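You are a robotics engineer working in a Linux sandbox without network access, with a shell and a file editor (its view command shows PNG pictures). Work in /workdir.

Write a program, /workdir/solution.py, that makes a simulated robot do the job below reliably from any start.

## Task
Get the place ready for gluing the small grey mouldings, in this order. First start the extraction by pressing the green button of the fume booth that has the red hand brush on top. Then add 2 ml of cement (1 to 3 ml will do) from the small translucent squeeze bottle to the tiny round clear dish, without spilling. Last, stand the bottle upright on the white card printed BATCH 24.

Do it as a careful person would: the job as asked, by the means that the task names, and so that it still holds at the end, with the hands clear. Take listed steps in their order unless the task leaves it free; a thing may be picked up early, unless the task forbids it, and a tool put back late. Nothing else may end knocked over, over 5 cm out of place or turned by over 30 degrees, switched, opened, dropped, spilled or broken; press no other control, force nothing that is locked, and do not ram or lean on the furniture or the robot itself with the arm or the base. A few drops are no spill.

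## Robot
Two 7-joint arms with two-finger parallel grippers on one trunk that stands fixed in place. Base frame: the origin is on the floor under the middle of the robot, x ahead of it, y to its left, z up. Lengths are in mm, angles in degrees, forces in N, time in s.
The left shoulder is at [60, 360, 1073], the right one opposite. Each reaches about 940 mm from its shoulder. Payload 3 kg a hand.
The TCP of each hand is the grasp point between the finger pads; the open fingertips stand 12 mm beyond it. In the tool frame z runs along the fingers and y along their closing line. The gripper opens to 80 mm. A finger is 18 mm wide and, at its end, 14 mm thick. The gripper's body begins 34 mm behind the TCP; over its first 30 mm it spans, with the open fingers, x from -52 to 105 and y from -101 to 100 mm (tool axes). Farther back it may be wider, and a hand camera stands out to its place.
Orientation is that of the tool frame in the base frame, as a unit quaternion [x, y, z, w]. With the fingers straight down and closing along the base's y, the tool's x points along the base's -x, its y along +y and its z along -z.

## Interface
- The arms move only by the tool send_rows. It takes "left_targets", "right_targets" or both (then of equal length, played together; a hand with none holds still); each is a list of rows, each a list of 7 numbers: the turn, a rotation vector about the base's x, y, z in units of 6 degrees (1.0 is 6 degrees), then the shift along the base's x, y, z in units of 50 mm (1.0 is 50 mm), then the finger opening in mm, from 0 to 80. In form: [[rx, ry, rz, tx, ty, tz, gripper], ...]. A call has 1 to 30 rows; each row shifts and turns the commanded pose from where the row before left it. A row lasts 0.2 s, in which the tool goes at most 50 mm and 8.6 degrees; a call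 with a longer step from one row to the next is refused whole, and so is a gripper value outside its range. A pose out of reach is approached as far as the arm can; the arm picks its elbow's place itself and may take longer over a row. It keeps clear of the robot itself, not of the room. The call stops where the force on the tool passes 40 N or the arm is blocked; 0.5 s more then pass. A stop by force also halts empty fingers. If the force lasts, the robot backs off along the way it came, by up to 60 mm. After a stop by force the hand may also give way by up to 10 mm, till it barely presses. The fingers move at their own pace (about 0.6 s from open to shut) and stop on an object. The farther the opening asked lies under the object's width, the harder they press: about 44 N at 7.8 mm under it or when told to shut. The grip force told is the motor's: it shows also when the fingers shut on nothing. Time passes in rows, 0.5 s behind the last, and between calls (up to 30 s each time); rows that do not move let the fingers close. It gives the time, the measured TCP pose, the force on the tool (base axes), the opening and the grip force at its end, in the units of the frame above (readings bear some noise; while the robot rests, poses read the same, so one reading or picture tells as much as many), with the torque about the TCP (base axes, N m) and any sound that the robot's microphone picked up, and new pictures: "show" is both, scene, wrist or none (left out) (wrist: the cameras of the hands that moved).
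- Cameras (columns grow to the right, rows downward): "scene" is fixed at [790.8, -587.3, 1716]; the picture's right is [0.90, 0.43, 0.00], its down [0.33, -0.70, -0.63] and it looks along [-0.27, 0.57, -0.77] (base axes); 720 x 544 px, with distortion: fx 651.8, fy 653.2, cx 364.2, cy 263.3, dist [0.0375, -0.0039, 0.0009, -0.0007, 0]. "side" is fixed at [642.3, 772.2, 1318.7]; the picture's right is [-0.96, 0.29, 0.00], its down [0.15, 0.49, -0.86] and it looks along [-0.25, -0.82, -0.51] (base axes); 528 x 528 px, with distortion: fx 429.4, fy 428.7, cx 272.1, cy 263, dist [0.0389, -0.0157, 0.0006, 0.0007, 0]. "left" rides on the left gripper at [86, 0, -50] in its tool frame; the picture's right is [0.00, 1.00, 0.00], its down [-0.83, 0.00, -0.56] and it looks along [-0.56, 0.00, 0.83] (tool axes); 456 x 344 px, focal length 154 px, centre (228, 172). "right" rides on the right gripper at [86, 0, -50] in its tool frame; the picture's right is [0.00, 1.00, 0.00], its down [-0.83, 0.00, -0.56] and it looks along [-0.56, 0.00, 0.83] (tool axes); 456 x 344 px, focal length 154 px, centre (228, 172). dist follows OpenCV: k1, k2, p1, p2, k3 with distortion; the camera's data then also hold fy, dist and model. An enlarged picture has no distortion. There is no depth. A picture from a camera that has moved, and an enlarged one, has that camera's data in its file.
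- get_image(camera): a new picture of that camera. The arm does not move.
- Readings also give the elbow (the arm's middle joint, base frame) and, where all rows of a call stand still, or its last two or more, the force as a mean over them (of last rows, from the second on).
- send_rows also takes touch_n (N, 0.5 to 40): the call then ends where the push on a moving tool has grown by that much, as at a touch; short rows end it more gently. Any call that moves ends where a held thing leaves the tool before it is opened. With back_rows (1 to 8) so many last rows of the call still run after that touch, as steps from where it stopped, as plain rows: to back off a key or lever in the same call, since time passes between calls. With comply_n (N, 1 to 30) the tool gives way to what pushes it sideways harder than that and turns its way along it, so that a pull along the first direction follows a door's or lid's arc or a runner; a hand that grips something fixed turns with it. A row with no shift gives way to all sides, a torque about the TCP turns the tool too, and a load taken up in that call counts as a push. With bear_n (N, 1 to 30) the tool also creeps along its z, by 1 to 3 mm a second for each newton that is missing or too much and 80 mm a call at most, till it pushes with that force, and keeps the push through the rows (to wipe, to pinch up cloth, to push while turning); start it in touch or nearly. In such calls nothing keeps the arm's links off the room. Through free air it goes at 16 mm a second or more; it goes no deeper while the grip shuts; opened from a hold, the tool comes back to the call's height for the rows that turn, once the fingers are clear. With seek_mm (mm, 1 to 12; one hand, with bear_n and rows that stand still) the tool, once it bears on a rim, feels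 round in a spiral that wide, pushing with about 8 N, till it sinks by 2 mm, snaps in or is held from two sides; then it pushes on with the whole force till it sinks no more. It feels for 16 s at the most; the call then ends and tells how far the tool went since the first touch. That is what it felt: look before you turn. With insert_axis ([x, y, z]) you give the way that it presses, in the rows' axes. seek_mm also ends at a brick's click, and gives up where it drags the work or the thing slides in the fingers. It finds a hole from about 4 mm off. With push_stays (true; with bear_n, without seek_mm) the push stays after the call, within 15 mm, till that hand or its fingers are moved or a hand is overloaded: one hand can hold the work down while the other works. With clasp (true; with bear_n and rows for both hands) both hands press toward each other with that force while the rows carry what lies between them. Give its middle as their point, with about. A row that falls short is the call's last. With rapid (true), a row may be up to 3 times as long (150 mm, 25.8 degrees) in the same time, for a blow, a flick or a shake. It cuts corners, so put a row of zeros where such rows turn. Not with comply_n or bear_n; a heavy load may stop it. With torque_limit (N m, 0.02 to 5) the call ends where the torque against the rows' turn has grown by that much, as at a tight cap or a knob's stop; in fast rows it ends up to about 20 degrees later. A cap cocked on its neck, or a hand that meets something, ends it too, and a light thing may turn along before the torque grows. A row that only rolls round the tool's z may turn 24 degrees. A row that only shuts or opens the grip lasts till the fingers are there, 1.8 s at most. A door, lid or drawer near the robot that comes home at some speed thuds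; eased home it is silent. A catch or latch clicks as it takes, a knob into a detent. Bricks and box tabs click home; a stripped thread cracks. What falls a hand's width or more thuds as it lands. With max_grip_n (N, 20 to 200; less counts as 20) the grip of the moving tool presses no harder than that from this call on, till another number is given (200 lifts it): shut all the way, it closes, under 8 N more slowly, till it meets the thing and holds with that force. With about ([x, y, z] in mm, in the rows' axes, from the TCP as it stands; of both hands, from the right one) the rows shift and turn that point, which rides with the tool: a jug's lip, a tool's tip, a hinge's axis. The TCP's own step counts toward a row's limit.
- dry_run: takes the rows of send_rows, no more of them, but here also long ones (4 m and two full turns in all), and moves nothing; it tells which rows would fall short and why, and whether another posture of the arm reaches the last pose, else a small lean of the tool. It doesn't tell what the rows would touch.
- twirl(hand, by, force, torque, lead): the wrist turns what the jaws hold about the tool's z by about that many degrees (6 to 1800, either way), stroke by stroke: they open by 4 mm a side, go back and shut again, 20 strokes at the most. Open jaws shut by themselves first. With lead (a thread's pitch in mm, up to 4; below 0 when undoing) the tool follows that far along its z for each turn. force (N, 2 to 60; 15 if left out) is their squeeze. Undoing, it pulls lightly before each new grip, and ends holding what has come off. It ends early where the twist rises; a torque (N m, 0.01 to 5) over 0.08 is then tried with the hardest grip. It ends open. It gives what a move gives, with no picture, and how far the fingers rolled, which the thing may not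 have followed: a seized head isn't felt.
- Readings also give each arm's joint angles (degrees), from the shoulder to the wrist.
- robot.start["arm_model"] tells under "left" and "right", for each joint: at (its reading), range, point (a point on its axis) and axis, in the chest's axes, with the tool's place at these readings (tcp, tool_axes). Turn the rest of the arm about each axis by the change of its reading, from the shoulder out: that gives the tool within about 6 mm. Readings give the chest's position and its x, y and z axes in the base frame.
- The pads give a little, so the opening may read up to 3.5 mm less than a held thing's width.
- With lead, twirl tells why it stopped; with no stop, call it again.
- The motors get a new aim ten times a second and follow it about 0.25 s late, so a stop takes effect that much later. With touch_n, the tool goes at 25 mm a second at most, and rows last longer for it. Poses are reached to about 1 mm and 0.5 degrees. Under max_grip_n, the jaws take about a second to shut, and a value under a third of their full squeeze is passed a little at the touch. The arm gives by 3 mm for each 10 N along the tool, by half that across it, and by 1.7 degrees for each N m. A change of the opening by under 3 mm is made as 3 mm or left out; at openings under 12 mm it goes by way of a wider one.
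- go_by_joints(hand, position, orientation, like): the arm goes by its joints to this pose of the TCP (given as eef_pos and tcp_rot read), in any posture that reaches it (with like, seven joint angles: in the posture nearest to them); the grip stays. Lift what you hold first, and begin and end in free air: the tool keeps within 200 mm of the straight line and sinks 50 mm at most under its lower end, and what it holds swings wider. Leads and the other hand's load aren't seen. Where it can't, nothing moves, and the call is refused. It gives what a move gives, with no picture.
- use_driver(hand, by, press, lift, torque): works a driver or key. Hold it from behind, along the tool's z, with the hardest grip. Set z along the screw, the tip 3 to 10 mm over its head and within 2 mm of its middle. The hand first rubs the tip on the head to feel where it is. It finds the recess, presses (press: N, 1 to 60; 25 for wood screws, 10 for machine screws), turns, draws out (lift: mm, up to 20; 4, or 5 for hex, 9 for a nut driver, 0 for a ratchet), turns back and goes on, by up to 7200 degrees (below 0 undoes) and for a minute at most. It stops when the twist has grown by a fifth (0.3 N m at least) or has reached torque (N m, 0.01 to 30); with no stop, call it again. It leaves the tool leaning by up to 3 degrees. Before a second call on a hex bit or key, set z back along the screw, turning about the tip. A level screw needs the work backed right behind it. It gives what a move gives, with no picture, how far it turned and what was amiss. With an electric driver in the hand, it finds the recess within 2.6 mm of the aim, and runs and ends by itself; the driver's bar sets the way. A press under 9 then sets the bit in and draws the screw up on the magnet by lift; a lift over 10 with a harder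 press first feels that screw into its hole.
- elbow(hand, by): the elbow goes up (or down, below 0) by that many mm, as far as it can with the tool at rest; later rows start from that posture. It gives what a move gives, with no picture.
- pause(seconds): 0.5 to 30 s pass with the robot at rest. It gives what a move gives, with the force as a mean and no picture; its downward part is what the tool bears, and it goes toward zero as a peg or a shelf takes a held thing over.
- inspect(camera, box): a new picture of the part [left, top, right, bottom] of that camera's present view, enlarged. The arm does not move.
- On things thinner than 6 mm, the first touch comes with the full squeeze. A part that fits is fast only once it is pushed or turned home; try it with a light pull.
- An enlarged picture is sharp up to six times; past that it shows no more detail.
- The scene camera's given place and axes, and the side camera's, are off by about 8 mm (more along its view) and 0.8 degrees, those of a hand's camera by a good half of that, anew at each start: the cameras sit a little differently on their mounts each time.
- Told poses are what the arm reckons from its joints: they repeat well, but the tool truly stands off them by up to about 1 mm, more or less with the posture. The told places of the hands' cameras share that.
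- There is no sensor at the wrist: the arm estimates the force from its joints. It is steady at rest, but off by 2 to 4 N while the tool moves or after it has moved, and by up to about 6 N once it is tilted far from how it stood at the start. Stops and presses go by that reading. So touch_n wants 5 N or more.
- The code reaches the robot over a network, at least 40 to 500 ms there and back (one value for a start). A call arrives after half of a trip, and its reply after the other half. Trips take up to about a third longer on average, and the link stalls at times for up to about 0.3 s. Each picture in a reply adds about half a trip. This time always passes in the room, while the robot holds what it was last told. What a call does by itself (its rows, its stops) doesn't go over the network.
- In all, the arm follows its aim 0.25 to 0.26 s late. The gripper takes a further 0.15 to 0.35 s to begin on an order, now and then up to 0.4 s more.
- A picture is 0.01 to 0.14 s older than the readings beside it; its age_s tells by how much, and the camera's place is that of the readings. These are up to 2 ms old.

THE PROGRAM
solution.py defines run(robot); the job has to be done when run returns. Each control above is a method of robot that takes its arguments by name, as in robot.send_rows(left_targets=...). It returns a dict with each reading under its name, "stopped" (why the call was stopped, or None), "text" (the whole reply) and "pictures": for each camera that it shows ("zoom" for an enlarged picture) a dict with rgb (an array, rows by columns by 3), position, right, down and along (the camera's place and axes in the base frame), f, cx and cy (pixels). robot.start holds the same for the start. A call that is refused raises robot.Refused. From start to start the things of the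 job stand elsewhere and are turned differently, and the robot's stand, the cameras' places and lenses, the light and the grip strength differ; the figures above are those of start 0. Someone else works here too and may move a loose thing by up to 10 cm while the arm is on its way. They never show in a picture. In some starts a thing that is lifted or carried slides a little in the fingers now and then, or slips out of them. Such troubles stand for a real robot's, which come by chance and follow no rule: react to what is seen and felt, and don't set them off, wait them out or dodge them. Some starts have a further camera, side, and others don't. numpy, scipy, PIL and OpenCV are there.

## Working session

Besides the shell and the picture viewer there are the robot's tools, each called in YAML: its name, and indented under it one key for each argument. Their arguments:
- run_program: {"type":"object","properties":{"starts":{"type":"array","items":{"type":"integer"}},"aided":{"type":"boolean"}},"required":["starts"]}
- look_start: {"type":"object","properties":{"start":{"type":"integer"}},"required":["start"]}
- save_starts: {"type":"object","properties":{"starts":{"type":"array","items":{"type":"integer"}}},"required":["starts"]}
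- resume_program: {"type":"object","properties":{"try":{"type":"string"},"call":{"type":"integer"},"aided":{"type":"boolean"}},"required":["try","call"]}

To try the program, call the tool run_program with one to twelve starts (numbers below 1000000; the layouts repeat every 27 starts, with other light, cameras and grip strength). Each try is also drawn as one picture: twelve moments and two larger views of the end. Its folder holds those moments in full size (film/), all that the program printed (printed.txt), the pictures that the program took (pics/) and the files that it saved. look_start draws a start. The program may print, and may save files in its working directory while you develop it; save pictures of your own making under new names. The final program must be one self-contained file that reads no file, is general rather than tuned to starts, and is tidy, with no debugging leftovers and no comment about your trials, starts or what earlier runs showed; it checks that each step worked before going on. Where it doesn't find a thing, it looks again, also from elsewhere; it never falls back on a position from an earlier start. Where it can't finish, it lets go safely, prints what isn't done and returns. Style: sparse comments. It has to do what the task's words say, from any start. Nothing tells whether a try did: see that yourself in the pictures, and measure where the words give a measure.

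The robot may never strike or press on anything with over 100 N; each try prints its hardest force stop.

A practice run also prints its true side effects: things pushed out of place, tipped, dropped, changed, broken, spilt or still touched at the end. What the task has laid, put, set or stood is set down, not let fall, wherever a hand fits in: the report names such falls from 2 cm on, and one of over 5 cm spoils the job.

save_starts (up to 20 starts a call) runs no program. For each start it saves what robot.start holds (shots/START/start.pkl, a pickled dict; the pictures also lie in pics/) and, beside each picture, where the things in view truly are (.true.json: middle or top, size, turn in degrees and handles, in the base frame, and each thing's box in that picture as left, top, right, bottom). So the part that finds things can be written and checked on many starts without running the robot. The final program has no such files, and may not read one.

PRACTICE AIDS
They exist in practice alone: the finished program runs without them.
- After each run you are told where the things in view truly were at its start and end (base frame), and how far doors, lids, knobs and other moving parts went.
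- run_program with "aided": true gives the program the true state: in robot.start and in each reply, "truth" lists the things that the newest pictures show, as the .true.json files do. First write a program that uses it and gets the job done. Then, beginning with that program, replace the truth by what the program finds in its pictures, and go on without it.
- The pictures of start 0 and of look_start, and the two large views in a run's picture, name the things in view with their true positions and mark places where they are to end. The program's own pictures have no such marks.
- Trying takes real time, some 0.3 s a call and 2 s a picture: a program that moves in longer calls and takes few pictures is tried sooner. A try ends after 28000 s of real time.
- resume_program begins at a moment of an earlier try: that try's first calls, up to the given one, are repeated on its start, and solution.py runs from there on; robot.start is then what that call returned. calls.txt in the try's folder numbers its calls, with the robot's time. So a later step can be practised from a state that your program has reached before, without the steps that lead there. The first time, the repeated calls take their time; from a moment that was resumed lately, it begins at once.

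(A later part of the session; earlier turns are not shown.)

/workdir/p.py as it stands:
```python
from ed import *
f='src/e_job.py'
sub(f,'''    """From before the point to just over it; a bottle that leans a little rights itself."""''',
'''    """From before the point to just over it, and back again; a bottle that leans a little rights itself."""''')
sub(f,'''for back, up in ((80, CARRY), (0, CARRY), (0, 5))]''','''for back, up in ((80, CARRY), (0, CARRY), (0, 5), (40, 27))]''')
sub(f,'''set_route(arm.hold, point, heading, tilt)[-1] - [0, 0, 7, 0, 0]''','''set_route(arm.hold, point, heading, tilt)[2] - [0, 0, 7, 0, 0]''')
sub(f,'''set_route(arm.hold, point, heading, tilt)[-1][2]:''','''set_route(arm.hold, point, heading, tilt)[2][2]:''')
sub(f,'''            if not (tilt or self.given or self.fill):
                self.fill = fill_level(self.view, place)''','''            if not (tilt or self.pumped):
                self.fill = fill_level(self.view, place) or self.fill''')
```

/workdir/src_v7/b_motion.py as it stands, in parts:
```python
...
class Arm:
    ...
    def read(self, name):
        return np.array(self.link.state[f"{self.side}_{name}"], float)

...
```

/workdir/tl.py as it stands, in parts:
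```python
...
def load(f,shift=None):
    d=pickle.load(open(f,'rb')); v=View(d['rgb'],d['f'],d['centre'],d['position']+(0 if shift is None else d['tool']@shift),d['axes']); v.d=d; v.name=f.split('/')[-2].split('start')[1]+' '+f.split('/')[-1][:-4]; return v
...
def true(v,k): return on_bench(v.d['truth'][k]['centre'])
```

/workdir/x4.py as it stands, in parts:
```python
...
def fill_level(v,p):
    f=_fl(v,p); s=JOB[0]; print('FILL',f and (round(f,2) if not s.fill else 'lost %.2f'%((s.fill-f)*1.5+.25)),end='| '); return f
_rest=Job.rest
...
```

run_program:
  starts: [419,420,421,422,423,424,425,426,427,428,429,430]

```text
start 419: the program ran to its end; ended at 269 s after 176 calls; force stops 0; side effects: none; picture: runs/072_start419/film.png
truly, at the start (base frame, mm): green start button of the left fume booth middle [844.0, -163.0, 898.0], slid to -0.0 (shut 0.0, open 4.0); squeeze bottle of plastic cement middle [585.0, 164.0, 791.0], turned 124.0 degrees; clear cement dish middle [649.0, 461.0, 753.0], turned 143.0 degrees; batch card middle [388.0, 247.0, 751.0], turned 77.0 degrees; red stop button of the left fume booth middle [844.0, -169.0, 985.0], slid to -0.0 (shut 0.0, open 4.0); big blue parts bin middle [639.0, -257.0, 790.0], turned -95.0 degrees; fan speed knob of the left fume booth middle [841.0, -169.0, 820.0], turned to 0.0 degrees (shut 0.0, open 120.0); black-headed moulding middle [654.0, -5.0, 754.0], turned 80.0 degrees; black-headed moulding middle [677.0, 2.0, 754.0], turned -80.0 degrees; black-headed moulding middle [642.0, 13.0, 754.0], turned -130.0 degrees; cone peg middle [586.0, 254.0, 752.0], turned 150.0 degrees; white stirring stick middle [829.0, -177.0, 753.0], turned 28.0 degrees; cone peg middle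 [606.0, 270.0, 752.0], turned -70.0 degrees; cone peg middle [594.0, 237.0, 752.0], turned -30.0 degrees; black-headed moulding middle [688.0, 13.0, 754.0], turned -60.0 degrees; black-headed moulding middle [628.0, 29.0, 754.0], turned 170.0 degrees
truly, at the end (base frame, mm): green start button of the left fume booth middle [844.0, -163.0, 898.0], slid to -0.0 (shut 0.0, open 4.0); squeeze bottle of plastic cement middle [388.0, 244.0, 794.0], turned 79.0 degrees; clear cement dish middle [649.0, 461.0, 753.0], turned 143.0 degrees; batch card middle [388.0, 247.0, 751.0], turned 77.0 degrees
truly, parts that move: green start button of the left fume booth slides from 0 (shut) to 4 (open) mm: -0 at the start, -0 to 3.8 on the way, -0 at the end; red stop button of the left fume booth slides from 0 (shut) to 4 (open) mm: -0 at the start, -0 to -0 on the way, -0 at the end; fan speed knob of the left fume booth turns from 0 (shut) to 120 (open) degrees: 0 at the start, 0 to 0 on the way, 0 at the end
survey| 40 b 0.56 [583.9 164.4] | 43 c 0.73 [387.5 246.9] | 49 d 0.53 [648.2 460.9] | 55 b 0.40 [584.3 164.6] | 59 b 0.38 [585.1 164.3] | FILL 24.75| .19.9 j+0.1 ......85 d 0.48 [649.5 461.4] | 
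DOSE h-330 l0 L None| (10.6) 18.9 (10.3) 19.1 (12.6) .>19.8 (13.2) .>19.7 given 0.82/0.82| .....notouch -0.2| .145 b 0.34 [585.1 162.8] | 150 b 0.35 [584.9 162.8] | FILL lost 0.92| 152 b 0.35 [585.2 162.8] | .19.1 ........178 d 0.26 [649.5 461.3] | 
DOSE h-330 l0 L None| (10.2) 19.0 (10.8) .>19.7 given 1.41/1.36| .....notouch -0.3| .225 b 0.35 [586.5 162. ] | 230 b 0.36 [586.3 161.9] | FILL lost 1.60| 231 b 0.36 [586.2 162.2] | .19.7 .......248 c 0.60 [387.8 245.3] | ..touch 0.4| .260 b 0.34 [387.7 243. ] | 264 b 0.34 [387.7 243.8] | FILL lost 1.37| Done: the extraction is on, about 1.5 ml were added, and the bottle stands on the card.

start 420: the program ran to its end; ended at 187 s after 122 calls; force stops 0; side effects: none; picture: runs/072_start420/film.png
truly, at the start (base frame, mm): green start button of the left fume booth middle [844.0, -263.0, 898.0], slid to -0.0 (shut 0.0, open 4.0); squeeze bottle of plastic cement middle [520.0, 344.0, 791.0], turned 100.0 degrees; clear cement dish middle [732.0, 264.0, 753.0], turned 100.0 degrees; batch card middle [391.0, 217.0, 751.0], turned -21.0 degrees; red stop button of the left fume booth middle [844.0, -269.0, 985.0], slid to -0.0 (shut 0.0, open 4.0); black-headed moulding middle [654.0, -105.0, 754.0], turned 80.0 degrees; black-headed moulding middle [677.0, -98.0, 754.0], turned -80.0 degrees; black-headed moulding middle [688.0, -87.0, 754.0], turned -60.0 degrees; black-headed moulding middle [642.0, -87.0, 754.0], turned -130.0 degrees; black-headed moulding middle [706.0, -82.0, 754.0], turned 30.0 degrees; black-headed moulding middle [628.0, -71.0, 754.0], turned 170.0 degrees; small moulding middle [674.0, 283.0, 752.0], turned -40.0 degrees; plain-headed moulding middle [650.0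, 227.0, 754.0], turned -65.0 degrees; black-headed moulding middle [724.0, -67.0, 754.0], turned -30.0 degrees; black-headed moulding middle [613.0, -62.0, 754.0], turned 110.0 degrees; fan speed knob of the left fume booth middle [841.0, -269.0, 820.0], turned to 0.0 degrees (shut 0.0, open 120.0)
truly, at the end (base frame, mm): green start button of the left fume booth middle [844.0, -263.0, 898.0], slid to -0.0 (shut 0.0, open 4.0); squeeze bottle of plastic cement middle [391.0, 217.0, 794.0], turned 106.0 degrees; clear cement dish middle [732.0, 264.0, 753.0], turned 100.0 degrees; batch card middle [391.0, 217.0, 751.0], turned -21.0 degrees
truly, parts that move: green start button of the left fume booth slides from 0 (shut) to 4 (open) mm: -0 at the start, -0 to 3.6 on the way, -0 at the end; red stop button of the left fume booth slides from 0 (shut) to 4 (open) mm: -0 at the start, -0 to -0 on the way, -0 at the end; fan speed knob of the left fume booth turns from 0 (shut) to 120 (open) degrees: 0 at the start, 0 to 0 on the way, 0 at the end; thumb key of the lighter slides from 0 (shut) to 5 (open) mm: -0 at the start, -0 to -0 on the way, -0 at the end
survey| 45 b 0.37 [518.7 342.4] | 49 c 0.71 [390.3 217.2] | 56 d 0.73 [731.7 264.5] | 61 b 0.45 [520.4 344.2] | 64 b 0.35 [520.2 345.5] | FILL 24.2| .18.1 .........88 d 0.66 [731.8 264. ] | 
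DOSE h90 l0 L 4.3| (17.9) 18.1 (12.0) .>18.5 L None| (12.3) .>18.8 L None| (11.3) .>18.6 L 5.4| (11.8) .>17.4 L 6.2| (11.6) j-0.1 >18.7 L 6.8| given 1.83/1.98| ....j-0.0 ...166 c 0.62 [390.1 217.9] | ..touch 0.1| .178 b 0.35 [390.4 218. ] | 183 b 0.34 [390.6 218.1] | FILL lost 0.25| Done: the extraction is on, about 1.8 ml were added, and the bottle stands on the card.

start 421: the program ran to its end; ended at 186 s after 113 calls; force stops 0; side effects: none; picture: runs/072_start421/film.png
truly, at the start (base frame, mm): green start button of the left fume booth middle [844.0, -213.0, 898.0], slid to -0.0 (shut 0.0, open 4.0); squeeze bottle of plastic cement middle [603.0, 337.0, 791.0], turned 172.0 degrees; clear cement dish middle [761.0, 370.0, 753.0], turned 127.0 degrees; batch card middle [447.0, 321.0, 751.0], turned -57.0 degrees; red stop button of the left fume booth middle [844.0, -219.0, 985.0], slid to -0.0 (shut 0.0, open 4.0); big blue parts bin middle [639.0, -307.0, 790.0], turned -95.0 degrees; fan speed knob of the left fume booth middle [841.0, -219.0, 820.0], turned to 0.0 degrees (shut 0.0, open 120.0); cone peg middle [586.0, 204.0, 752.0], turned 150.0 degrees; black-headed moulding middle [654.0, -55.0, 754.0], turned 80.0 degrees; cone peg middle [606.0, 220.0, 752.0], turned -70.0 degrees; cone peg middle [602.0, 201.0, 752.0], turned 160.0 degrees; cone peg middle [594.0, 187.0, 752.0], turned -30.0 degrees; cone peg middle [620.0, 221.0, 752.0], turned 10.0 degrees; plain-headed moulding middle [650.0, 277.0, 754.0], turned -65.0 degrees; cone peg middle [586.0, 173.0, 752.0], turned 70.0 degrees; black-headed moulding middle [628.0, -21.0, 754.0], turned 170.0 degrees
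truly, at the end (base frame, mm): green start button of the left fume booth middle [844.0, -213.0, 898.0], slid to -0.0 (shut 0.0, open 4.0); squeeze bottle of plastic cement middle [445.0, 321.0, 794.0], turned -142.0 degrees; clear cement dish middle [761.0, 370.0, 753.0], turned 127.0 degrees; batch card middle [447.0, 321.0, 751.0], turned -57.0 degrees
truly, parts that move: green start button of the left fume booth slides from 0 (shut) to 4 (open) mm: -0 at the start, -0 to 3.9 on the way, -0 at the end; red stop button of the left fume booth slides from 0 (shut) to 4 (open) mm: -0 at the start, -0 to -0 on the way, -0 at the end; fan speed knob of the left fume booth turns from 0 (shut) to 120 (open) degrees: 0 at the start, 0 to 0 on the way, 0 at the end; thumb key of the lighter slides from 0 (shut) to 5 (open) mm: -0 at the start, -0 to -0 on the way, -0 at the end
survey| 46 b 0.49 [602.  335.5] | 50 c 0.74 [446.7 320. ] | 58 d 0.66 [760.8 369.6] d6| 64 b 0.45 [602.4 337.8] | 68 b 0.26 [601.7 336.4] | FILL 24.55| .18.5 ......87 d 0.53 [760.5 369.7] | 
DOSE h90 l8 L 4.3| (13.2) .>18.2 L None| (12.5) .>18.4 L None| (13.1) .>18.7 L 5.8| (12.6) .>18.4 L 6.6| (12.9) .>18.7 L 6.9| given 1.90/1.69| ........164 c 0.64 [446.  321.8] | ..touch 0.1| .176 b 0.38 [445.  321.8] | 181 b 0.39 [444.9 321.9] | FILL lost 2.20| Done: the extraction is on, about 1.9 ml were added, and the bottle stands on the card.

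start 422: the program ran to its end; ended at 200 s after 100 calls; force stops 0; side effects: none; picture: runs/072_start422/film.png
truly, at the start (base frame, mm): green start button of the left fume booth middle [844.0, -213.0, 898.0], slid to -0.0 (shut 0.0, open 4.0); squeeze bottle of plastic cement middle [521.0, 411.0, 791.0], turned 35.0 degrees; clear cement dish middle [543.0, 294.0, 753.0], turned -48.0 degrees; batch card middle [513.0, 189.0, 751.0], turned 80.0 degrees; red stop button of the left fume booth middle [844.0, -219.0, 985.0], slid to -0.0 (shut 0.0, open 4.0); fan speed knob of the left fume booth middle [841.0, -219.0, 820.0], turned to 0.0 degrees (shut 0.0, open 120.0); black-headed moulding middle [677.0, -48.0, 754.0], turned -80.0 degrees; black-headed moulding middle [654.0, -55.0, 754.0], turned 80.0 degrees; black-headed moulding middle [688.0, -37.0, 754.0], turned -60.0 degrees; black-headed moulding middle [706.0, -32.0, 754.0], turned 30.0 degrees; black-headed moulding middle [642.0, -37.0, 754.0], turned -130.0 degrees; black-headed moulding middle [724.0, -17.0, 754.0], turned -30.0 degrees; black-headed moulding middle [628.0, -21.0, 754.0], turned 170.0 degrees; black-headed moulding middle [732.0, 0.0, 754.0], turned -15.0 degrees; black-headed moulding middle [613.0, -12.0, 754.0], turned 110.0 degrees; black-headed moulding middle [740.0, 13.0, 754.0], turned 10.0 degrees
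truly, at the end (base frame, mm): green start button of the left fume booth middle [844.0, -213.0, 898.0], slid to -0.0 (shut 0.0, open 4.0); squeeze bottle of plastic cement middle [512.0, 192.0, 794.0], turned 65.0 degrees; clear cement dish middle [543.0, 294.0, 753.0], turned -48.0 degrees; batch card middle [513.0, 189.0, 751.0], turned 80.0 degrees
truly, parts that move: green start button of the left fume booth slides from 0 (shut) to 4 (open) mm: -0 at the start, -0 to 3.6 on the way, -0 at the end; red stop button of the left fume booth slides from 0 (shut) to 4 (open) mm: -0 at the start, -0 to -0 on the way, -0 at the end; fan speed knob of the left fume booth turns from 0 (shut) to 120 (open) degrees: 0 at the start, 0 to 0 on the way, 0 at the end
survey| 53 b 0.37 [520.7 410.8] | 58 c 0.69 [512.7 189.1] | 65 d 0.74 [542.7 294.2] | 71 b 0.35 [520.9 410.1] | 77 b 0.26 [520.2 411.9] | FILL 24.6| .19.3 .......105 d 0.76 [542.8 295.4] | 
DOSE h60 l0 L 3.2| (13.6) .>19.7 L None| (13.2) .>18.9 L None| (12.9) .>18.8 L 4.9| (12.9) .>19.2 L 5.7| given 1.83/1.44| ...173 c 0.58 [512.8 190.6] | ..touch 1.0| .189 b 0.34 [511.3 193.3] | 195 b 0.34 [511.5 193.2] | FILL lost 2.50| Done: the extraction is on, about 1.8 ml were added, and the bottle stands on the card.

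start 423: the program ran to its end; ended at 178 s after 109 calls; force stops 0; side effects: none; picture: runs/072_start423/film.png
truly, at the start (base frame, mm): green start button of the left fume booth middle [844.0, -263.0, 898.0], slid to -0.0 (shut 0.0, open 4.0); squeeze bottle of plastic cement middle [555.0, 85.0, 791.0], turned 77.0 degrees; clear cement dish middle [589.0, 212.0, 753.0], turned 72.0 degrees; batch card middle [321.0, 189.0, 751.0], turned 64.0 degrees; red stop button of the left fume booth middle [844.0, -269.0, 985.0], slid to -0.0 (shut 0.0, open 4.0); big blue parts bin middle [639.0, -357.0, 790.0], turned -95.0 degrees; cone peg middle [586.0, 154.0, 752.0], turned 150.0 degrees; cone peg middle [606.0, 170.0, 752.0], turned -70.0 degrees; cone peg middle [594.0, 137.0, 752.0], turned -30.0 degrees; fan speed knob of the left fume booth middle [841.0, -269.0, 820.0], turned to 0.0 degrees (shut 0.0, open 120.0); cone peg middle [602.0, 151.0, 752.0], turned 160.0 degrees; cone peg middle [586.0, 123.0, 752.0], turned 70.0 degrees; cone peg middle [620.0, 171.0, 752.0], turned 10.0 degrees; cone peg middle [607.0, 131.0, 752.0], turned 25.0 degrees; cone peg middle [615.0, 145.0, 752.0], turned -10.0 degrees; cone peg middle [609.0, 113.0, 752.0], turned -140.0 degrees
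truly, at the end (base frame, mm): green start button of the left fume booth middle [844.0, -263.0, 898.0], slid to -0.0 (shut 0.0, open 4.0); squeeze bottle of plastic cement middle [320.0, 190.0, 794.0], turned -82.0 degrees; clear cement dish middle [589.0, 212.0, 753.0], turned 72.0 degrees; batch card middle [321.0, 189.0, 751.0], turned 64.0 degrees
truly, parts that move: green start button of the left fume booth slides from 0 (shut) to 4 (open) mm: -0 at the start, -0 to 3.6 on the way, -0 at the end; red stop button of the left fume booth slides from 0 (shut) to 4 (open) mm: -0 at the start, -0 to -0 on the way, -0 at the end; fan speed knob of the left fume booth turns from 0 (shut) to 120 (open) degrees: 0 at the start, 0 to 0 on the way, 0 at the end
survey| 42 b 0.46 [554.2  85.4] | 46 c 0.71 [320.1 189.2] | 51 d 0.78 [587.5 212.9] | 56 b 0.58 [554.2  86. ] | 61 b 0.34 [554.6  84.7] | FILL 24.6| .18.1 ..h3.5 p70 [-37.   -0.   13.4]|.85 d 0.81 [587.9 211.9] | 
DOSE h-315 l8 L 4.5| (8.9) 20.3 (10.4) 19.7 (13.1) j+0.7 >20.7 L None| (13.1) .>20.4 L 5.7| (13.6) .>20.5 L 6.6| (12.9) .>20.9 L 7.2| given 1.97/1.79| ...h2.8 p73 [-36.6  -0.   13.1]|....157 c 0.67 [320.3 189.3] | ..touch -0.2| .169 b 0.34 [318.8 190.4] | 174 b 0.36 [318.7 190.3] | FILL lost 2.35| Done: the extraction is on, about 2.0 ml were added, and the bottle stands on the card.

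start 424: the program ran to its end; ended at 194 s after 123 calls; force stops 0; side effects: none; picture: runs/072_start424/film.png
truly, at the start (base frame, mm): green start button of the left fume booth middle [894.0, -213.0, 898.0], slid to -0.0 (shut 0.0, open 4.0); squeeze bottle of plastic cement middle [615.0, 403.0, 791.0], turned 35.0 degrees; clear cement dish middle [784.0, 274.0, 753.0], turned -176.0 degrees; batch card middle [458.0, 172.0, 751.0], turned -73.0 degrees; sheet of paper with paint spots middle [958.0, 405.0, 1060.0], its own corners [[904.0, 456.0, 1060.0], [912.0, 347.0, 1060.0], [1012.0, 354.0, 1060.0], [1004.0, 463.0, 1060.0]], 100% lying open; plain-headed moulding middle [700.0, 277.0, 754.0], turned -65.0 degrees; cone peg middle [656.0, 220.0, 752.0], turned -70.0 degrees; small moulding middle [724.0, 333.0, 752.0], turned -40.0 degrees; cone peg middle [670.0, 222.0, 752.0], turned 10.0 degrees; cone peg middle [636.0, 204.0, 752.0], turned 150.0 degrees; cone peg middle [652.0, 201.0, 752.0], turned 160.0 degrees; cone peg middle [682.0, 208.0, 752.0], turned -120.0 degrees; cone peg middle [665.0, 195.0, 752.0], turned -10.0 degrees; cone peg middle [644.0, 188.0, 752.0], turned -30.0 degrees; cone peg middle [680.0, 192.0, 752.0], turned 110.0 degrees; cone peg middle [657.0, 181.0, 752.0], turned 25.0 degrees
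truly, at the end (base frame, mm): green start button of the left fume booth middle [894.0, -213.0, 898.0], slid to -0.0 (shut 0.0, open 4.0); squeeze bottle of plastic cement middle [457.0, 171.0, 794.0], turned 154.0 degrees; clear cement dish middle [784.0, 274.0, 753.0], turned -176.0 degrees; batch card middle [458.0, 172.0, 751.0], turned -73.0 degrees
truly, parts that move: green start button of the left fume booth slides from 0 (shut) to 4 (open) mm: -0 at the start, -0 to 3.8 on the way, -0 at the end; red stop button of the left fume booth slides from 0 (shut) to 4 (open) mm: -0 at the start, -0 to -0 on the way, -0 at the end; fan speed knob of the left fume booth turns from 0 (shut) to 120 (open) degrees: 0 at the start, 0 to 0 on the way, 0 at the end; thumb key of the lighter slides from 0 (shut) to 5 (open) mm: -0 at the start, -0 to -0 on the way, -0 at the end
survey| 41 b 0.54 [614.8 401.2] | 46 c 0.72 [457.9 171.2] | 53 d 0.75 [783.2 274. ] | 58 b 0.49 [613.8 403. ] | 61 b 0.34 [614.4 402.7] | FILL 24.5| .19.1 j+0.1 h19.0 p66 [-53.3   0.5  18.9]|ASIDE| touch 1.8| .79 b 0.46 [633.9 368.1] | 82 b 0.38 [634.  368.5] | .19.2 .j+0.0 .....102 d 0.72 [783.3 273.8] | 
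DOSE h75 l0 L 4.0| (9.8) 18.4 (10.5) 19.4 (12.1) .>19.6 L None| (12.0) .>18.6 L None| (12.0) .>19.2 L 6.2| (12.2) .>18.9 L 7.0| given 2.19/1.68| .....172 c 0.70 [456.9 170.8] | ..touch -0.6| .185 b 0.38 [457.1 169.6] | 190 b 0.36 [456.9 170.1] | FILL lost 2.12| Done: the extraction is on, about 2.2 ml were added, and the bottle stands on the card.

start 425: the program ran to its end; ended at 206 s after 147 calls; force stops 0; side effects: none; picture: runs/072_start425/film.png
truly, at the start (base frame, mm): green start button of the left fume booth middle [844.0, -213.0, 898.0], slid to -0.0 (shut 0.0, open 4.0); squeeze bottle of plastic cement middle [527.0, 436.0, 791.0], turned 30.0 degrees; clear cement dish middle [713.0, 93.0, 753.0], turned -2.0 degrees; batch card middle [300.0, 258.0, 751.0], turned 168.0 degrees; red stop button of the left fume booth middle [844.0, -219.0, 985.0], slid to -0.0 (shut 0.0, open 4.0); big blue parts bin middle [639.0, -307.0, 790.0], turned -95.0 degrees; cone peg middle [586.0, 204.0, 752.0], turned 150.0 degrees; cone peg middle [606.0, 220.0, 752.0], turned -70.0 degrees; cone peg middle [602.0, 201.0, 752.0], turned 160.0 degrees; fan speed knob of the left fume booth middle [841.0, -219.0, 820.0], turned to 0.0 degrees (shut 0.0, open 120.0); cone peg middle [594.0, 187.0, 752.0], turned -30.0 degrees; cone peg middle [620.0, 221.0, 752.0], turned 10.0 degrees; cone peg middle [586.0, 173.0, 752.0], turned 70.0 degrees; cone peg middle [615.0, 195.0, 752.0], turned -10.0 degrees; cone peg middle [632.0, 208.0, 752.0], turned -120.0 degrees; cone peg middle [607.0, 181.0, 752.0], turned 25.0 degrees
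truly, at the end (base frame, mm): green start button of the left fume booth middle [844.0, -213.0, 898.0], slid to -0.0 (shut 0.0, open 4.0); squeeze bottle of plastic cement middle [299.0, 258.0, 794.0], turned 173.0 degrees; clear cement dish middle [713.0, 93.0, 753.0], turned -2.0 degrees; batch card middle [300.0, 258.0, 751.0], turned 168.0 degrees
truly, parts that move: green start button of the left fume booth slides from 0 (shut) to 4 (open) mm: -0 at the start, -0 to 3.6 on the way, -0 at the end; red stop button of the left fume booth slides from 0 (shut) to 4 (open) mm: -0 at the start, -0 to -0 on the way, -0 at the end; fan speed knob of the left fume booth turns from 0 (shut) to 120 (open) degrees: 0 at the start, 0 to 0 on the way, 0 at the end; thumb key of the lighter slides from 0 (shut) to 5 (open) mm: -0 at the start, -0 to -0 on the way, -0 at the end
survey| 42 b 0.34 [526.7 437.5] | 46 c 0.75 [299.5 259.3] | 52 d 0.71 [711.9  93.2] | 59 b 0.31 [526.3 437.3] | 64 b 0.38 [527.5 435.8] | FILL 24.55| .19.2 ..h18.5 p66 [-52.6  -0.4  23.5]|ASIDE| touch 2.2| h3.0 p66 [-55.4  -0.3  24.6]|83 b 0.35 [533.  353.8] | 85 b 0.37 [533.4 353.5] | .19.2 ...........110 d 0.69 [712.3  93.6] | 
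DOSE h255 l4 L 4.8| (10.2) 19.1 (13.2) .>19.1 L None| (12.7) .>18.3 L None| (12.9) .>18.7 L 6.5| (13.1) .>19.4 L 6.8| (13.0) .>19.1 L 7.4| given 1.90/1.78| ..........186 c 0.66 [298.6 258.5] | ..touch 0.1| .198 b 0.37 [298.  258.6] | 202 b 0.37 [298.1 258.5] | FILL lost 1.97| Done: the extraction is on, about 1.9 ml were added, and the bottle stands on the card.

start 426: the program ran to its end; ended at 189 s after 103 calls; force stops 0; side effects: none; picture: runs/072_start426/film.png
truly, at the start (base frame, mm): green start button of the left fume booth middle [844.0, -213.0, 898.0], slid to -0.0 (shut 0.0, open 4.0); squeeze bottle of plastic cement middle [570.0, 308.0, 791.0], turned -175.0 degrees; clear cement dish middle [533.0, 406.0, 753.0], turned 176.0 degrees; batch card middle [308.0, 385.0, 751.0], turned -85.0 degrees; cone peg middle [586.0, 204.0, 752.0], turned 150.0 degrees; cone peg middle [606.0, 220.0, 752.0], turned -70.0 degrees; cone peg middle [602.0, 201.0, 752.0], turned 160.0 degrees; plain-headed moulding middle [650.0, 277.0, 754.0], turned -65.0 degrees; cone peg middle [620.0, 222.0, 752.0], turned 10.0 degrees; cone peg middle [594.0, 188.0, 752.0], turned -30.0 degrees; cone peg middle [586.0, 173.0, 752.0], turned 70.0 degrees; cone peg middle [632.0, 208.0, 752.0], turned -120.0 degrees; cone peg middle [615.0, 195.0, 752.0], turned -10.0 degrees; cone peg middle [607.0, 181.0, 752.0], turned 25.0 degrees; cone peg middle [630.0, 192.0, 752.0], turned 110.0 degrees; cone peg middle [609.0, 163.0, 752.0], turned -140.0 degrees
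truly, at the end (base frame, mm): green start button of the left fume booth middle [844.0, -213.0, 898.0], slid to -0.0 (shut 0.0, open 4.0); squeeze bottle of plastic cement middle [308.0, 385.0, 794.0], turned -112.0 degrees; clear cement dish middle [533.0, 406.0, 753.0], turned 175.0 degrees; batch card middle [308.0, 385.0, 751.0], turned -85.0 degrees
truly, parts that move: green start button of the left fume booth slides from 0 (shut) to 4 (open) mm: -0 at the start, -0 to 3.5 on the way, -0 at the end; red stop button of the left fume booth slides from 0 (shut) to 4 (open) mm: -0 at the start, -0 to -0 on the way, -0 at the end; fan speed knob of the left fume booth turns from 0 (shut) to 120 (open) degrees: 0 at the start, 0 to 0 on the way, 0 at the end
survey| 45 b 0.41 [571.3 306.3] | 49 c 0.66 [308.3 384.4] | 55 d 0.76 [533.6 405.4] | 61 b 0.55 [570.5 307.6] | 67 b 0.41 [569.7 307.7] | FILL 24.2| .18.1 j+0.5 ..85 d 0.77 [533.5 405.2] | 
DOSE h105 l0 L 4.5| (6.9) 18.0 (12.4) .>17.8 L None| (12.0) .>17.6 L None| (12.6) .>17.6 L 6.1| (12.0) .>17.8 L 6.8| (12.1) .>17.9 L 7.4| given 2.12/1.66| .....165 c 0.56 [308.  383.6] | ..touch 0.4| .180 b 0.36 [307.4 384.3] | 185 b 0.37 [307.7 384.3] | FILL lost 1.15| Done: the extraction is on, about 2.1 ml were added, and the bottle stands on the card.

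start 427: the program ran to its end; ended at 260 s after 131 calls; force stops 0; side effects: none; picture: runs/072_start427/film.png
truly, at the start (base frame, mm): green start button of the left fume booth middle [844.0, -213.0, 898.0], slid to -0.0 (shut 0.0, open 4.0); squeeze bottle of plastic cement middle [597.0, 381.0, 791.0], turned -47.0 degrees; clear cement dish middle [704.0, 92.0, 753.0], turned -161.0 degrees; batch card middle [325.0, 336.0, 751.0], turned 35.0 degrees; cone peg middle [586.0, 204.0, 752.0], turned 150.0 degrees; cone peg middle [586.0, 173.0, 752.0], turned 70.0 degrees; cone peg middle [594.0, 188.0, 752.0], turned -30.0 degrees; cone peg middle [602.0, 201.0, 752.0], turned 160.0 degrees; cone peg middle [606.0, 220.0, 752.0], turned -70.0 degrees; cone peg middle [607.0, 181.0, 752.0], turned 25.0 degrees; cone peg middle [609.0, 163.0, 752.0], turned -140.0 degrees; cone peg middle [615.0, 195.0, 752.0], turned -10.0 degrees; cone peg middle [620.0, 222.0, 752.0], turned 10.0 degrees; cone peg middle [632.0, 208.0, 752.0], turned -120.0 degrees; cone peg middle [630.0, 192.0, 752.0], turned 110.0 degrees; red stop button of the left fume booth middle [844.0, -219.0, 985.0], slid to -0.0 (shut 0.0, open 4.0)
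truly, at the end (base frame, mm): green start button of the left fume booth middle [844.0, -213.0, 898.0], slid to -0.0 (shut 0.0, open 4.0); squeeze bottle of plastic cement middle [326.0, 337.0, 794.0], turned -1.0 degrees; clear cement dish middle [704.0, 92.0, 753.0], turned -161.0 degrees; batch card middle [325.0, 336.0, 751.0], turned 35.0 degrees
truly, parts that move: green start button of the left fume booth slides from 0 (shut) to 4 (open) mm: -0 at the start, -0 to 3.5 on the way, -0 at the end; red stop button of the left fume booth slides from 0 (shut) to 4 (open) mm: -0 at the start, -0 to -0 on the way, -0 at the end; fan speed knob of the left fume booth turns from 0 (shut) to 120 (open) degrees: 0 at the start, 0 to 0 on the way, 0 at the end; thumb key of the lighter slides from 0 (shut) to 5 (open) mm: -0 at the start, -0 to -0 on the way, -0 at the end
survey| 52 b 0.51 [596.7 380.9] | 57 c 0.66 [325.5 337. ] | 65 d 0.78 [702.   92.2] | 73 b 0.34 [597.2 381.7] | 80 b 0.38 [596.9 380.1] | FILL 24.4| .17.8 ..........115 d 0.82 [703.   91.1] | 
DOSE h-15 l0 L 4.8| (11.8) .>17.4 L 4.7| (11.6) .>17.0 L None| (11.8) .>17.3 L 6.2| (11.9) .>17.1 L 6.7| (11.9) .>17.1 L 6.9| (11.9) .>17.2 L 7.3| (11.7) .>16.8 L 7.7| given 2.12/2.24| ........232 c 0.55 [324.9 336.4] | ..touch 0.2| .249 b 0.39 [326.3 336.9] | 255 b 0.40 [326.3 336.7] | FILL lost 2.50| Done: the extraction is on, about 2.1 ml were added, and the bottle stands on the card.

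start 428: the program ran to its end; ended at 307 s after 173 calls; force stops 0; side effects: none; picture: runs/072_start428/film.png
truly, at the start (base frame, mm): green start button of the left fume booth middle [894.0, -213.0, 898.0], slid to -0.0 (shut 0.0, open 4.0); squeeze bottle of plastic cement middle [550.0, 242.0, 791.0], turned 56.0 degrees; clear cement dish middle [753.0, 345.0, 753.0], turned 5.0 degrees; batch card middle [492.0, 436.0, 751.0], turned -119.0 degrees; red stop button of the left fume booth middle [894.0, -219.0, 985.0], slid to -0.0 (shut 0.0, open 4.0); big blue parts bin middle [689.0, -307.0, 790.0], turned -95.0 degrees; black-headed moulding middle [704.0, -55.0, 754.0], turned 80.0 degrees; black-headed moulding middle [678.0, -21.0, 754.0], turned 170.0 degrees; black-headed moulding middle [663.0, -12.0, 754.0], turned 110.0 degrees; cone peg middle [636.0, 204.0, 752.0], turned 150.0 degrees; black-headed moulding middle [649.0, -5.0, 754.0], turned -160.0 degrees; cone peg middle [656.0, 220.0, 752.0], turned -70.0 degrees; cone peg middle [652.0, 201.0, 752.0], turned 160.0 degrees; cone peg middle [644.0, 187.0, 752.0], turned -30.0 degrees; cone peg middle [670.0, 221.0, 752.0], turned 10.0 degrees; cone peg middle [636.0, 173.0, 752.0], turned 70.0 degrees
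truly, at the end (base frame, mm): green start button of the left fume booth middle [894.0, -213.0, 898.0], slid to -0.0 (shut 0.0, open 4.0); squeeze bottle of plastic cement middle [493.0, 437.0, 794.0], turned -48.0 degrees; clear cement dish middle [753.0, 345.0, 753.0], turned 4.0 degrees; batch card middle [492.0, 436.0, 751.0], turned -119.0 degrees
truly, parts that move: green start button of the left fume booth slides from 0 (shut) to 4 (open) mm: -0 at the start, -0 to 3.7 on the way, -0 at the end; red stop button of the left fume booth slides from 0 (shut) to 4 (open) mm: -0 at the start, -0 to -0 on the way, -0 at the end; fan speed knob of the left fume booth turns from 0 (shut) to 120 (open) degrees: 0 at the start, 0 to 0 on the way, 0 at the end
survey| 47 b 0.43 [551.9 242.1] | 51 c 0.61 [494. 436.] | 58 d 0.56 [752.9 346.9] | 64 b 0.37 [550.7 243.8] | 67 b 0.30 [550.2 242.5] | FILL 23.55| .17.9 .......95 d 0.58 [753.4 343.7] | 
DOSE h-285 l0 L None| (17.9) 17.3 (11.3) .>18.1 (11.4) .>17.9 given 0.80/0.80| .....touch 0.3| .158 b 0.32 [549.8 242.6] | 163 b 0.33 [550.1 243.3] | FILL lost 0.18| 165 b 0.32 [550.1 243.2] | .17.2 .......193 d 0.31 [753.7 344.2] | 
DOSE h-285 l0 L None| (17.4) 17.1 (11.7) .>17.8 (11.0) .>18.2 given 1.28/1.60| .....touch 0.7| .256 b 0.31 [549.9 243.8] | 261 b 0.30 [549.5 244. ] | FILL lost 1.15| 263 b 0.28 [550.2 245.1] | h2.7 p66 [-34.1  -0.3  16.3]|17.9 .....283 c 0.53 [493.2 436.8] | ..notouch 0.1| .297 b 0.35 [494.7 436.9] | 303 b 0.34 [494.6 436.9] | FILL lost 1.00| Done: the extraction is on, about 1.2 ml were added, and the bottle stands on the card.

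start 429: the program ran to its end; ended at 152 s after 104 calls; force stops 0; side effects: none; picture: runs/072_start429/film.png
truly, at the start (base frame, mm): green start button of the left fume booth middle [894.0, -163.0, 898.0], slid to -0.0 (shut 0.0, open 4.0); squeeze bottle of plastic cement middle [665.0, 434.0, 791.0], turned -159.0 degrees; clear cement dish middle [771.0, 317.0, 753.0], turned 55.0 degrees; batch card middle [445.0, 314.0, 751.0], turned 82.0 degrees; red stop button of the left fume booth middle [894.0, -169.0, 985.0], slid to -0.0 (shut 0.0, open 4.0); cone peg middle [636.0, 254.0, 752.0], turned 150.0 degrees; plain-headed moulding middle [700.0, 327.0, 754.0], turned -65.0 degrees; cone peg middle [652.0, 251.0, 752.0], turned 160.0 degrees; cone peg middle [670.0, 271.0, 752.0], turned 10.0 degrees; cone peg middle [644.0, 237.0, 752.0], turned -30.0 degrees; cone peg middle [682.0, 258.0, 752.0], turned -120.0 degrees; cone peg middle [636.0, 223.0, 752.0], turned 70.0 degrees; cone peg middle [665.0, 245.0, 752.0], turned -10.0 degrees; cone peg middle [657.0, 231.0, 752.0], turned 25.0 degrees; big blue parts bin middle [689.0, -257.0, 790.0], turned -95.0 degrees; cone peg middle [680.0, 242.0, 752.0], turned 110.0 degrees
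truly, at the end (base frame, mm): green start button of the left fume booth middle [894.0, -163.0, 898.0], slid to -0.0 (shut 0.0, open 4.0); squeeze bottle of plastic cement middle [446.0, 311.0, 794.0], turned -127.0 degrees; clear cement dish middle [771.0, 317.0, 753.0], turned 55.0 degrees; batch card middle [445.0, 314.0, 751.0], turned 82.0 degrees
truly, parts that move: green start button of the left fume booth slides from 0 (shut) to 4 (open) mm: -0 at the start, -0 to 3.6 on the way, -0 at the end; red stop button of the left fume booth slides from 0 (shut) to 4 (open) mm: -0 at the start, -0 to -0 on the way, -0 at the end; fan speed knob of the left fume booth turns from 0 (shut) to 120 (open) degrees: 0 at the start, 0 to 0 on the way, 0 at the end; thumb key of the lighter slides from 0 (shut) to 5 (open) mm: -0 at the start, -0 to -0 on the way, -0 at the end
survey| 40 b 0.42 [667.2 434.2] | 43 c 0.72 [447.4 313.9] | 50 d 0.69 [771.9 319. ] | 55 b 0.44 [665.6 435.5] | 63 b 0.34 [664.9 432.3] | FILL 24.05| .18.3 .......82 d 0.66 [771.3 315.9] | 
DOSE h75 l0 L 4.2| (11.2) j-0.9 >18.3 L None| (11.5) .>18.2 L 6.2| (11.5) .>18.2 L 6.7| given 1.83/1.23| .......133 c 0.57 [446.1 311.6] | ..touch 0.4| .144 b 0.38 [447.  309.9] | 148 b 0.38 [446.9 309.8] | FILL lost 1.37| Done: the extraction is on, about 1.8 ml were added, and the bottle stands on the card.

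start 430: the program ran to its end; ended at 221 s after 133 calls; force stops 0; side effects: none; picture: runs/072_start430/film.png
truly, at the start (base frame, mm): green start button of the left fume booth middle [844.0, -263.0, 898.0], slid to -0.0 (shut 0.0, open 4.0); squeeze bottle of plastic cement middle [552.0, 236.0, 791.0], turned 163.0 degrees; clear cement dish middle [734.0, 201.0, 753.0], turned 153.0 degrees; batch card middle [377.0, 284.0, 751.0], turned 37.0 degrees; sheet of paper with paint spots middle [908.0, 355.0, 1060.0], its own corners [[854.0, 406.0, 1060.0], [862.0, 296.0, 1060.0], [962.0, 303.0, 1060.0], [954.0, 413.0, 1060.0]], 100% lying open; plain-headed moulding middle [650.0, 227.0, 754.0], turned -65.0 degrees; cone peg middle [606.0, 170.0, 752.0], turned -70.0 degrees; cone peg middle [620.0, 171.0, 752.0], turned 10.0 degrees; cone peg middle [602.0, 151.0, 752.0], turned 160.0 degrees; cone peg middle [632.0, 158.0, 752.0], turned -120.0 degrees; small moulding middle [674.0, 283.0, 752.0], turned -40.0 degrees; cone peg middle [615.0, 145.0, 752.0], turned -10.0 degrees; cone peg middle [630.0, 142.0, 752.0], turned 110.0 degrees; cone peg middle [594.0, 137.0, 752.0], turned -30.0 degrees; cone peg middle [607.0, 131.0, 752.0], turned 25.0 degrees; cone peg middle [609.0, 113.0, 752.0], turned -140.0 degrees
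truly, at the end (base frame, mm): green start button of the left fume booth middle [844.0, -263.0, 898.0], slid to -0.0 (shut 0.0, open 4.0); squeeze bottle of plastic cement middle [377.0, 284.0, 794.0], turned -47.0 degrees; clear cement dish middle [734.0, 201.0, 753.0], turned 153.0 degrees; batch card middle [377.0, 284.0, 751.0], turned 37.0 degrees
truly, parts that move: green start button of the left fume booth slides from 0 (shut) to 4 (open) mm: -0 at the start, -0 to 4 on the way, -0 at the end; red stop button of the left fume booth slides from 0 (shut) to 4 (open) mm: -0 at the start, -0 to -0 on the way, -0 at the end; fan speed knob of the left fume booth turns from 0 (shut) to 120 (open) degrees: 0 at the start, 0 to 0 on the way, 0 at the end; thumb key of the lighter slides from 0 (shut) to 5 (open) mm: -0 at the start, -0 to -0 on the way, -0 at the end
survey| 43 b 0.37 [551.3 235.3] | 47 c 0.73 [376.9 282.8] | 55 d 0.73 [734.7 201.5] | 60 b 0.40 [552.7 236.5] | 63 b 0.29 [552.4 237. ] | FILL 24.55| .16.2 ..........94 d 0.69 [734.3 200.9] | 
DOSE h-285 l0 L 4.3| (8.5) 15.9 (10.9) .>15.8 L 4.1| (11.3) .>16.4 L None| (10.9) .>15.9 L None| (10.9) .>15.8 L 5.8| (11.0) .>16.3 L 6.4| (11.1) .>15.5 L 6.2| (11.3) .>15.9 L 6.8| given 1.83/2.05| ........198 c 0.64 [376.4 284.7] | ..touch 0.4| .211 b 0.37 [376.4 284.9] | 216 b 0.37 [376.5 284.8] | FILL lost 2.12| Done: the extraction is on, about 1.8 ml were added, and the bottle stands on the card.
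```

```bash
cd /workdir && sed -i "s#f='src/e_job.py'#f='e_job.py'#" p.py && python p.py && grep -c "not s.pumped" x4.py; python - <<'EOF'
s=open('/workdir/x4.py').read()
if 'not s.pumped' not in s:
    s=s.replace("(round(f,2) if not s.fill else","(round(f,2) if not s.pumped or not s.fill else")
    open('/workdir/x4.py','w').write(s)
EOF
python build.py dev.py x4.py && grep -n "set_route" src/e_job.py; cat t_feas.py | head -60; ls shots | tr '\n' ' '; ls shots/0 shots/0/pics; cat t_tab.py | head -30
```

```text
0
108:def set_route(hold, point, heading, tilt):
427:        plans = [set_route(arm.hold, spot, *option)[1:] for option in STANCES]
436:            arm.go([set_route(arm.hold, point, heading, tilt)[2] - [0, 0, 7, 0, 0]], step=2, touch_n=force)
438:            if arm.pose[2] < set_route(arm.hold, point, heading, tilt)[2][2]:
477:        index, way, _ = arm.choose([set_route(arm.hold, home, *option)[1:] for option in STANCES], bonus, carry_leads)
587:            plans = [set_route(arm.hold, self.places["card"] + CARD_TOP * UP, *option) for option in STANCES]
593:                self.carry(set_route(arm.hold, *stance)[1:2])
import pickle,json,glob,time,sys
exec(open('src/a_base.py').read()+open('src/b_motion.py').read())
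np.set_printoptions(precision=0,suppress=True,linewidth=220)
class L: pass
def truth(s):
    T={}
    for f in glob.glob(f'shots/{s}/pics/*.true.json'):
        for t in json.load(open(f))['things']: T.setdefault(t['name'],t)
    g=lambda k:[t for n,t in T.items() if k in n][0]
    return g
for s in [int(a) for a in sys.argv[1:]]:
    st=pickle.load(open(f'shots/{s}/start.pkl','rb')); g=truth(s)
    l=L(); l.robot=L(); l.robot.start=st; l.state=st
    bt=np.array(g('green')['handles'][0]); u=np.array(g('green')['axis']); v=np.cross(UP,u)
    ob=Obstacles(); a=(ob.cells-bt[:2])@u[:2]; b=(ob.cells-bt[:2])@v[:2]
    ob.put('booth',(a>8)&(b>-50)&(b<660),312); ob.put('bin',(a>-345)&(b<25)&(b>-220),82); ob.put('tray',(a>-290)&(b>695)&(b<970),25)
    for sd in(1,-1): ob.put_disc('base%d'%sd,np.array([60,360*sd]),100,400)
    side='right' if s%27==7 else 'left'
    arm=Arm(l,side,ob); p0=arm.pose; p0[3]=p0[3]
    bot,dish,card=[on_bench(g(k)['centre']) for k in('bottle','dish','card')]
    H=p0[3]+np.arange(-270,271,15)
    t=time.time()
    print(s,'bot',bot[:2],'dish',dish[:2],'card',card[:2]); print('head ',(H-p0[3]+180).astype(int))
    for nm,o in(('bot  ',bot),('card ',card)):
        print(nm,arm.rate([[pose(o+UP*200-flat(h)*70,h,40),pose(o+UP*80-flat(h)*70,h,66),pose(o+UP*38,h,66)] for h in H]).clip(-9).astype(int))
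    o=dish
    print('dish ',arm.rate([[pose(o+UP*200-flat(h)*70,h,40),pose(o+UP*58-flat(h)*70,h,66),pose(o+UP*58-flat(h)*40,h,21),pose(o+UP*31-flat(h)*50,h,-40)] for h in H]).clip(-9).astype(int),time.time()-t)
0 1 10 11 12 13 14 15 16 17 18 19 2 20 21 22 23 24 25 26 27 28 29 3 30 31 32 33 34 35 36 37 38 39 4 5 6 7 8 9 shots/0:
pics
start.pkl

shots/0/pics:
000_left.json
000_left.png
000_left.true.json
000_right.json
000_right.png
000_right.true.json
000_scene.json
000_scene.png
000_scene.true.json
000_side.json
000_side.png
000_side.true.json
from tl import *
import re,os
rows=[]
for r in sorted(glob.glob('runs/0[4-9]*')):
    n=int(r[5:8])
    if n<45 or not os.path.exists(r+'/printed.txt'): continue
    t=open(r+'/printed.txt').read(); m=re.search(r'DOSE h(-?\d+) l(\d+)',t); g=re.search(r'given ([\d.]+)/([\d.]+)',t)
    fs=sorted(glob.glob(r+'/*level.pkl'))
    if not m or not g: continue
    fl=re.findall(r'FILL ([\d.]+)',t); by=(float(fl[0])-float(fl[-1]))*1.5 if len(fl)>1 else np.nan
    d=pickle.load(open(fs[0],'rb')) if fs else None
    L=re.findall(r'L ([\d.]+|None)',t[m.end():g.start()])
    rows.append((int(m[1])%360,int(m[2]),r[5:],d and d['side'][0],d and np.round(d['place'][:2]),len(re.findall('>',t[m.end():g.start()])),g[1],g[2],round(by,1),' '.join(x[:3] for x in L)))
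for r in sorted(rows,key=lambda r:r[:3]): print(*r)
```

```bash
cd /workdir && cat > t_lay.py <<'EOF'
import pickle,json,glob,numpy as np
def truth(s):
    T={}
    for f in glob.glob(f'shots/{s}/pics/*.true.json'):
        for t in json.load(open(f))['things']: T.setdefault(t['name'],t)
    return lambda k:([t for n,t in T.items() if k in n] or [None])[0]
def layout(s):
    g=truth(s); bt=np.array(g('green start button of the left')['centre']); u=np.array(g('green start button of the left')['axis']); v=np.cross([0,0,1],u)
    return bt,u,{k:np.array([(np.array(g(k)['centre'])-bt)@w for w in(u,v)]) for k in('bottle','dish','batch card') if g(k)}
if __name__=='__main__':
    np.set_printoptions(precision=0,suppress=True)
    for s in range(27):
        bt,u,P=layout(s); print(s,bt[:2],round(np.degrees(np.arctan2(u[1],u[0]))),*P.values())
EOF
python t_lay.py
```

```text
0 [ 844. -213.] 0 [-328.  594.] [-300.  322.] [-515.  449.]
1 [ 844. -213.] 0 [-274.  335.] [-159.  608.] [-482.  404.]
2 [ 844. -213.] 0 [-282.  467.] [-371.  529.] [-480.  512.]
3 [ 894. -213.] 0 [-262.  554.] [-149.  601.] [-486.  487.]
4 [ 844. -163.] 0 [-321.  646.] [-322.  293.] [-376.  403.]
5 [ 844. -213.] 0 [-276.  483.] [-206.  310.] [-394.  396.]
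6 [ 894. -363.] 0 [-297.  422.] [-109.  618.] [-531.  597.]
7 [ 411. -783.] -45 [-342.  519.] [-400.  368.] [-513.  614.]
8 [ 894. -263.] 0 [-285.  466.] [-84. 484.] [-479.  573.]
9 [ 794. -163.] 0 [-333.  525.] [-374.  433.] [-484.  529.]
10 [ 894. -163.] 0 [-272.  556.] [-110.  484.] [-366.  385.]
11 [ 794. -163.] 0 [-246.  610.] [-233.  540.] [-463.  550.]
12 [ 894. -213.] 0 [-301.  329.] [-217.  335.] [-426.  653.]
13 [ 844. -263.] 0 [-248.  552.] [-337.  353.] [-457.  598.]
14 [ 844. -163.] 0 [-259.  327.] [-195.  624.] [-456.  410.]
15 [ 844. -263.] 0 [-324.  607.] [-112.  527.] [-453.  480.]
16 [ 844. -213.] 0 [-241.  550.] [-83. 583.] [-397.  534.]
17 [ 844. -213.] 0 [-323.  624.] [-301.  507.] [-331.  402.]
18 [ 844. -263.] 0 [-289.  348.] [-255.  475.] [-523.  452.]
19 [ 894. -213.] 0 [-279.  616.] [-110.  487.] [-436.  385.]
20 [ 844. -213.] 0 [-317.  649.] [-131.  306.] [-544.  471.]
21 [ 844. -213.] 0 [-274.  521.] [-311.  619.] [-536.  598.]
22 [ 844. -213.] 0 [-247.  594.] [-140.  305.] [-519.  549.]
23 [ 894. -213.] 0 [-344.  455.] [-141.  558.] [-402.  649.]
24 [ 894. -163.] 0 [-229.  597.] [-123.  480.] [-449.  477.]
25 [ 844. -263.] 0 [-292.  499.] [-110.  464.] [-467.  547.]
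26 [ 894. -263.] 0 [-241.  582.] [-289.  282.] [-434.  649.]
```

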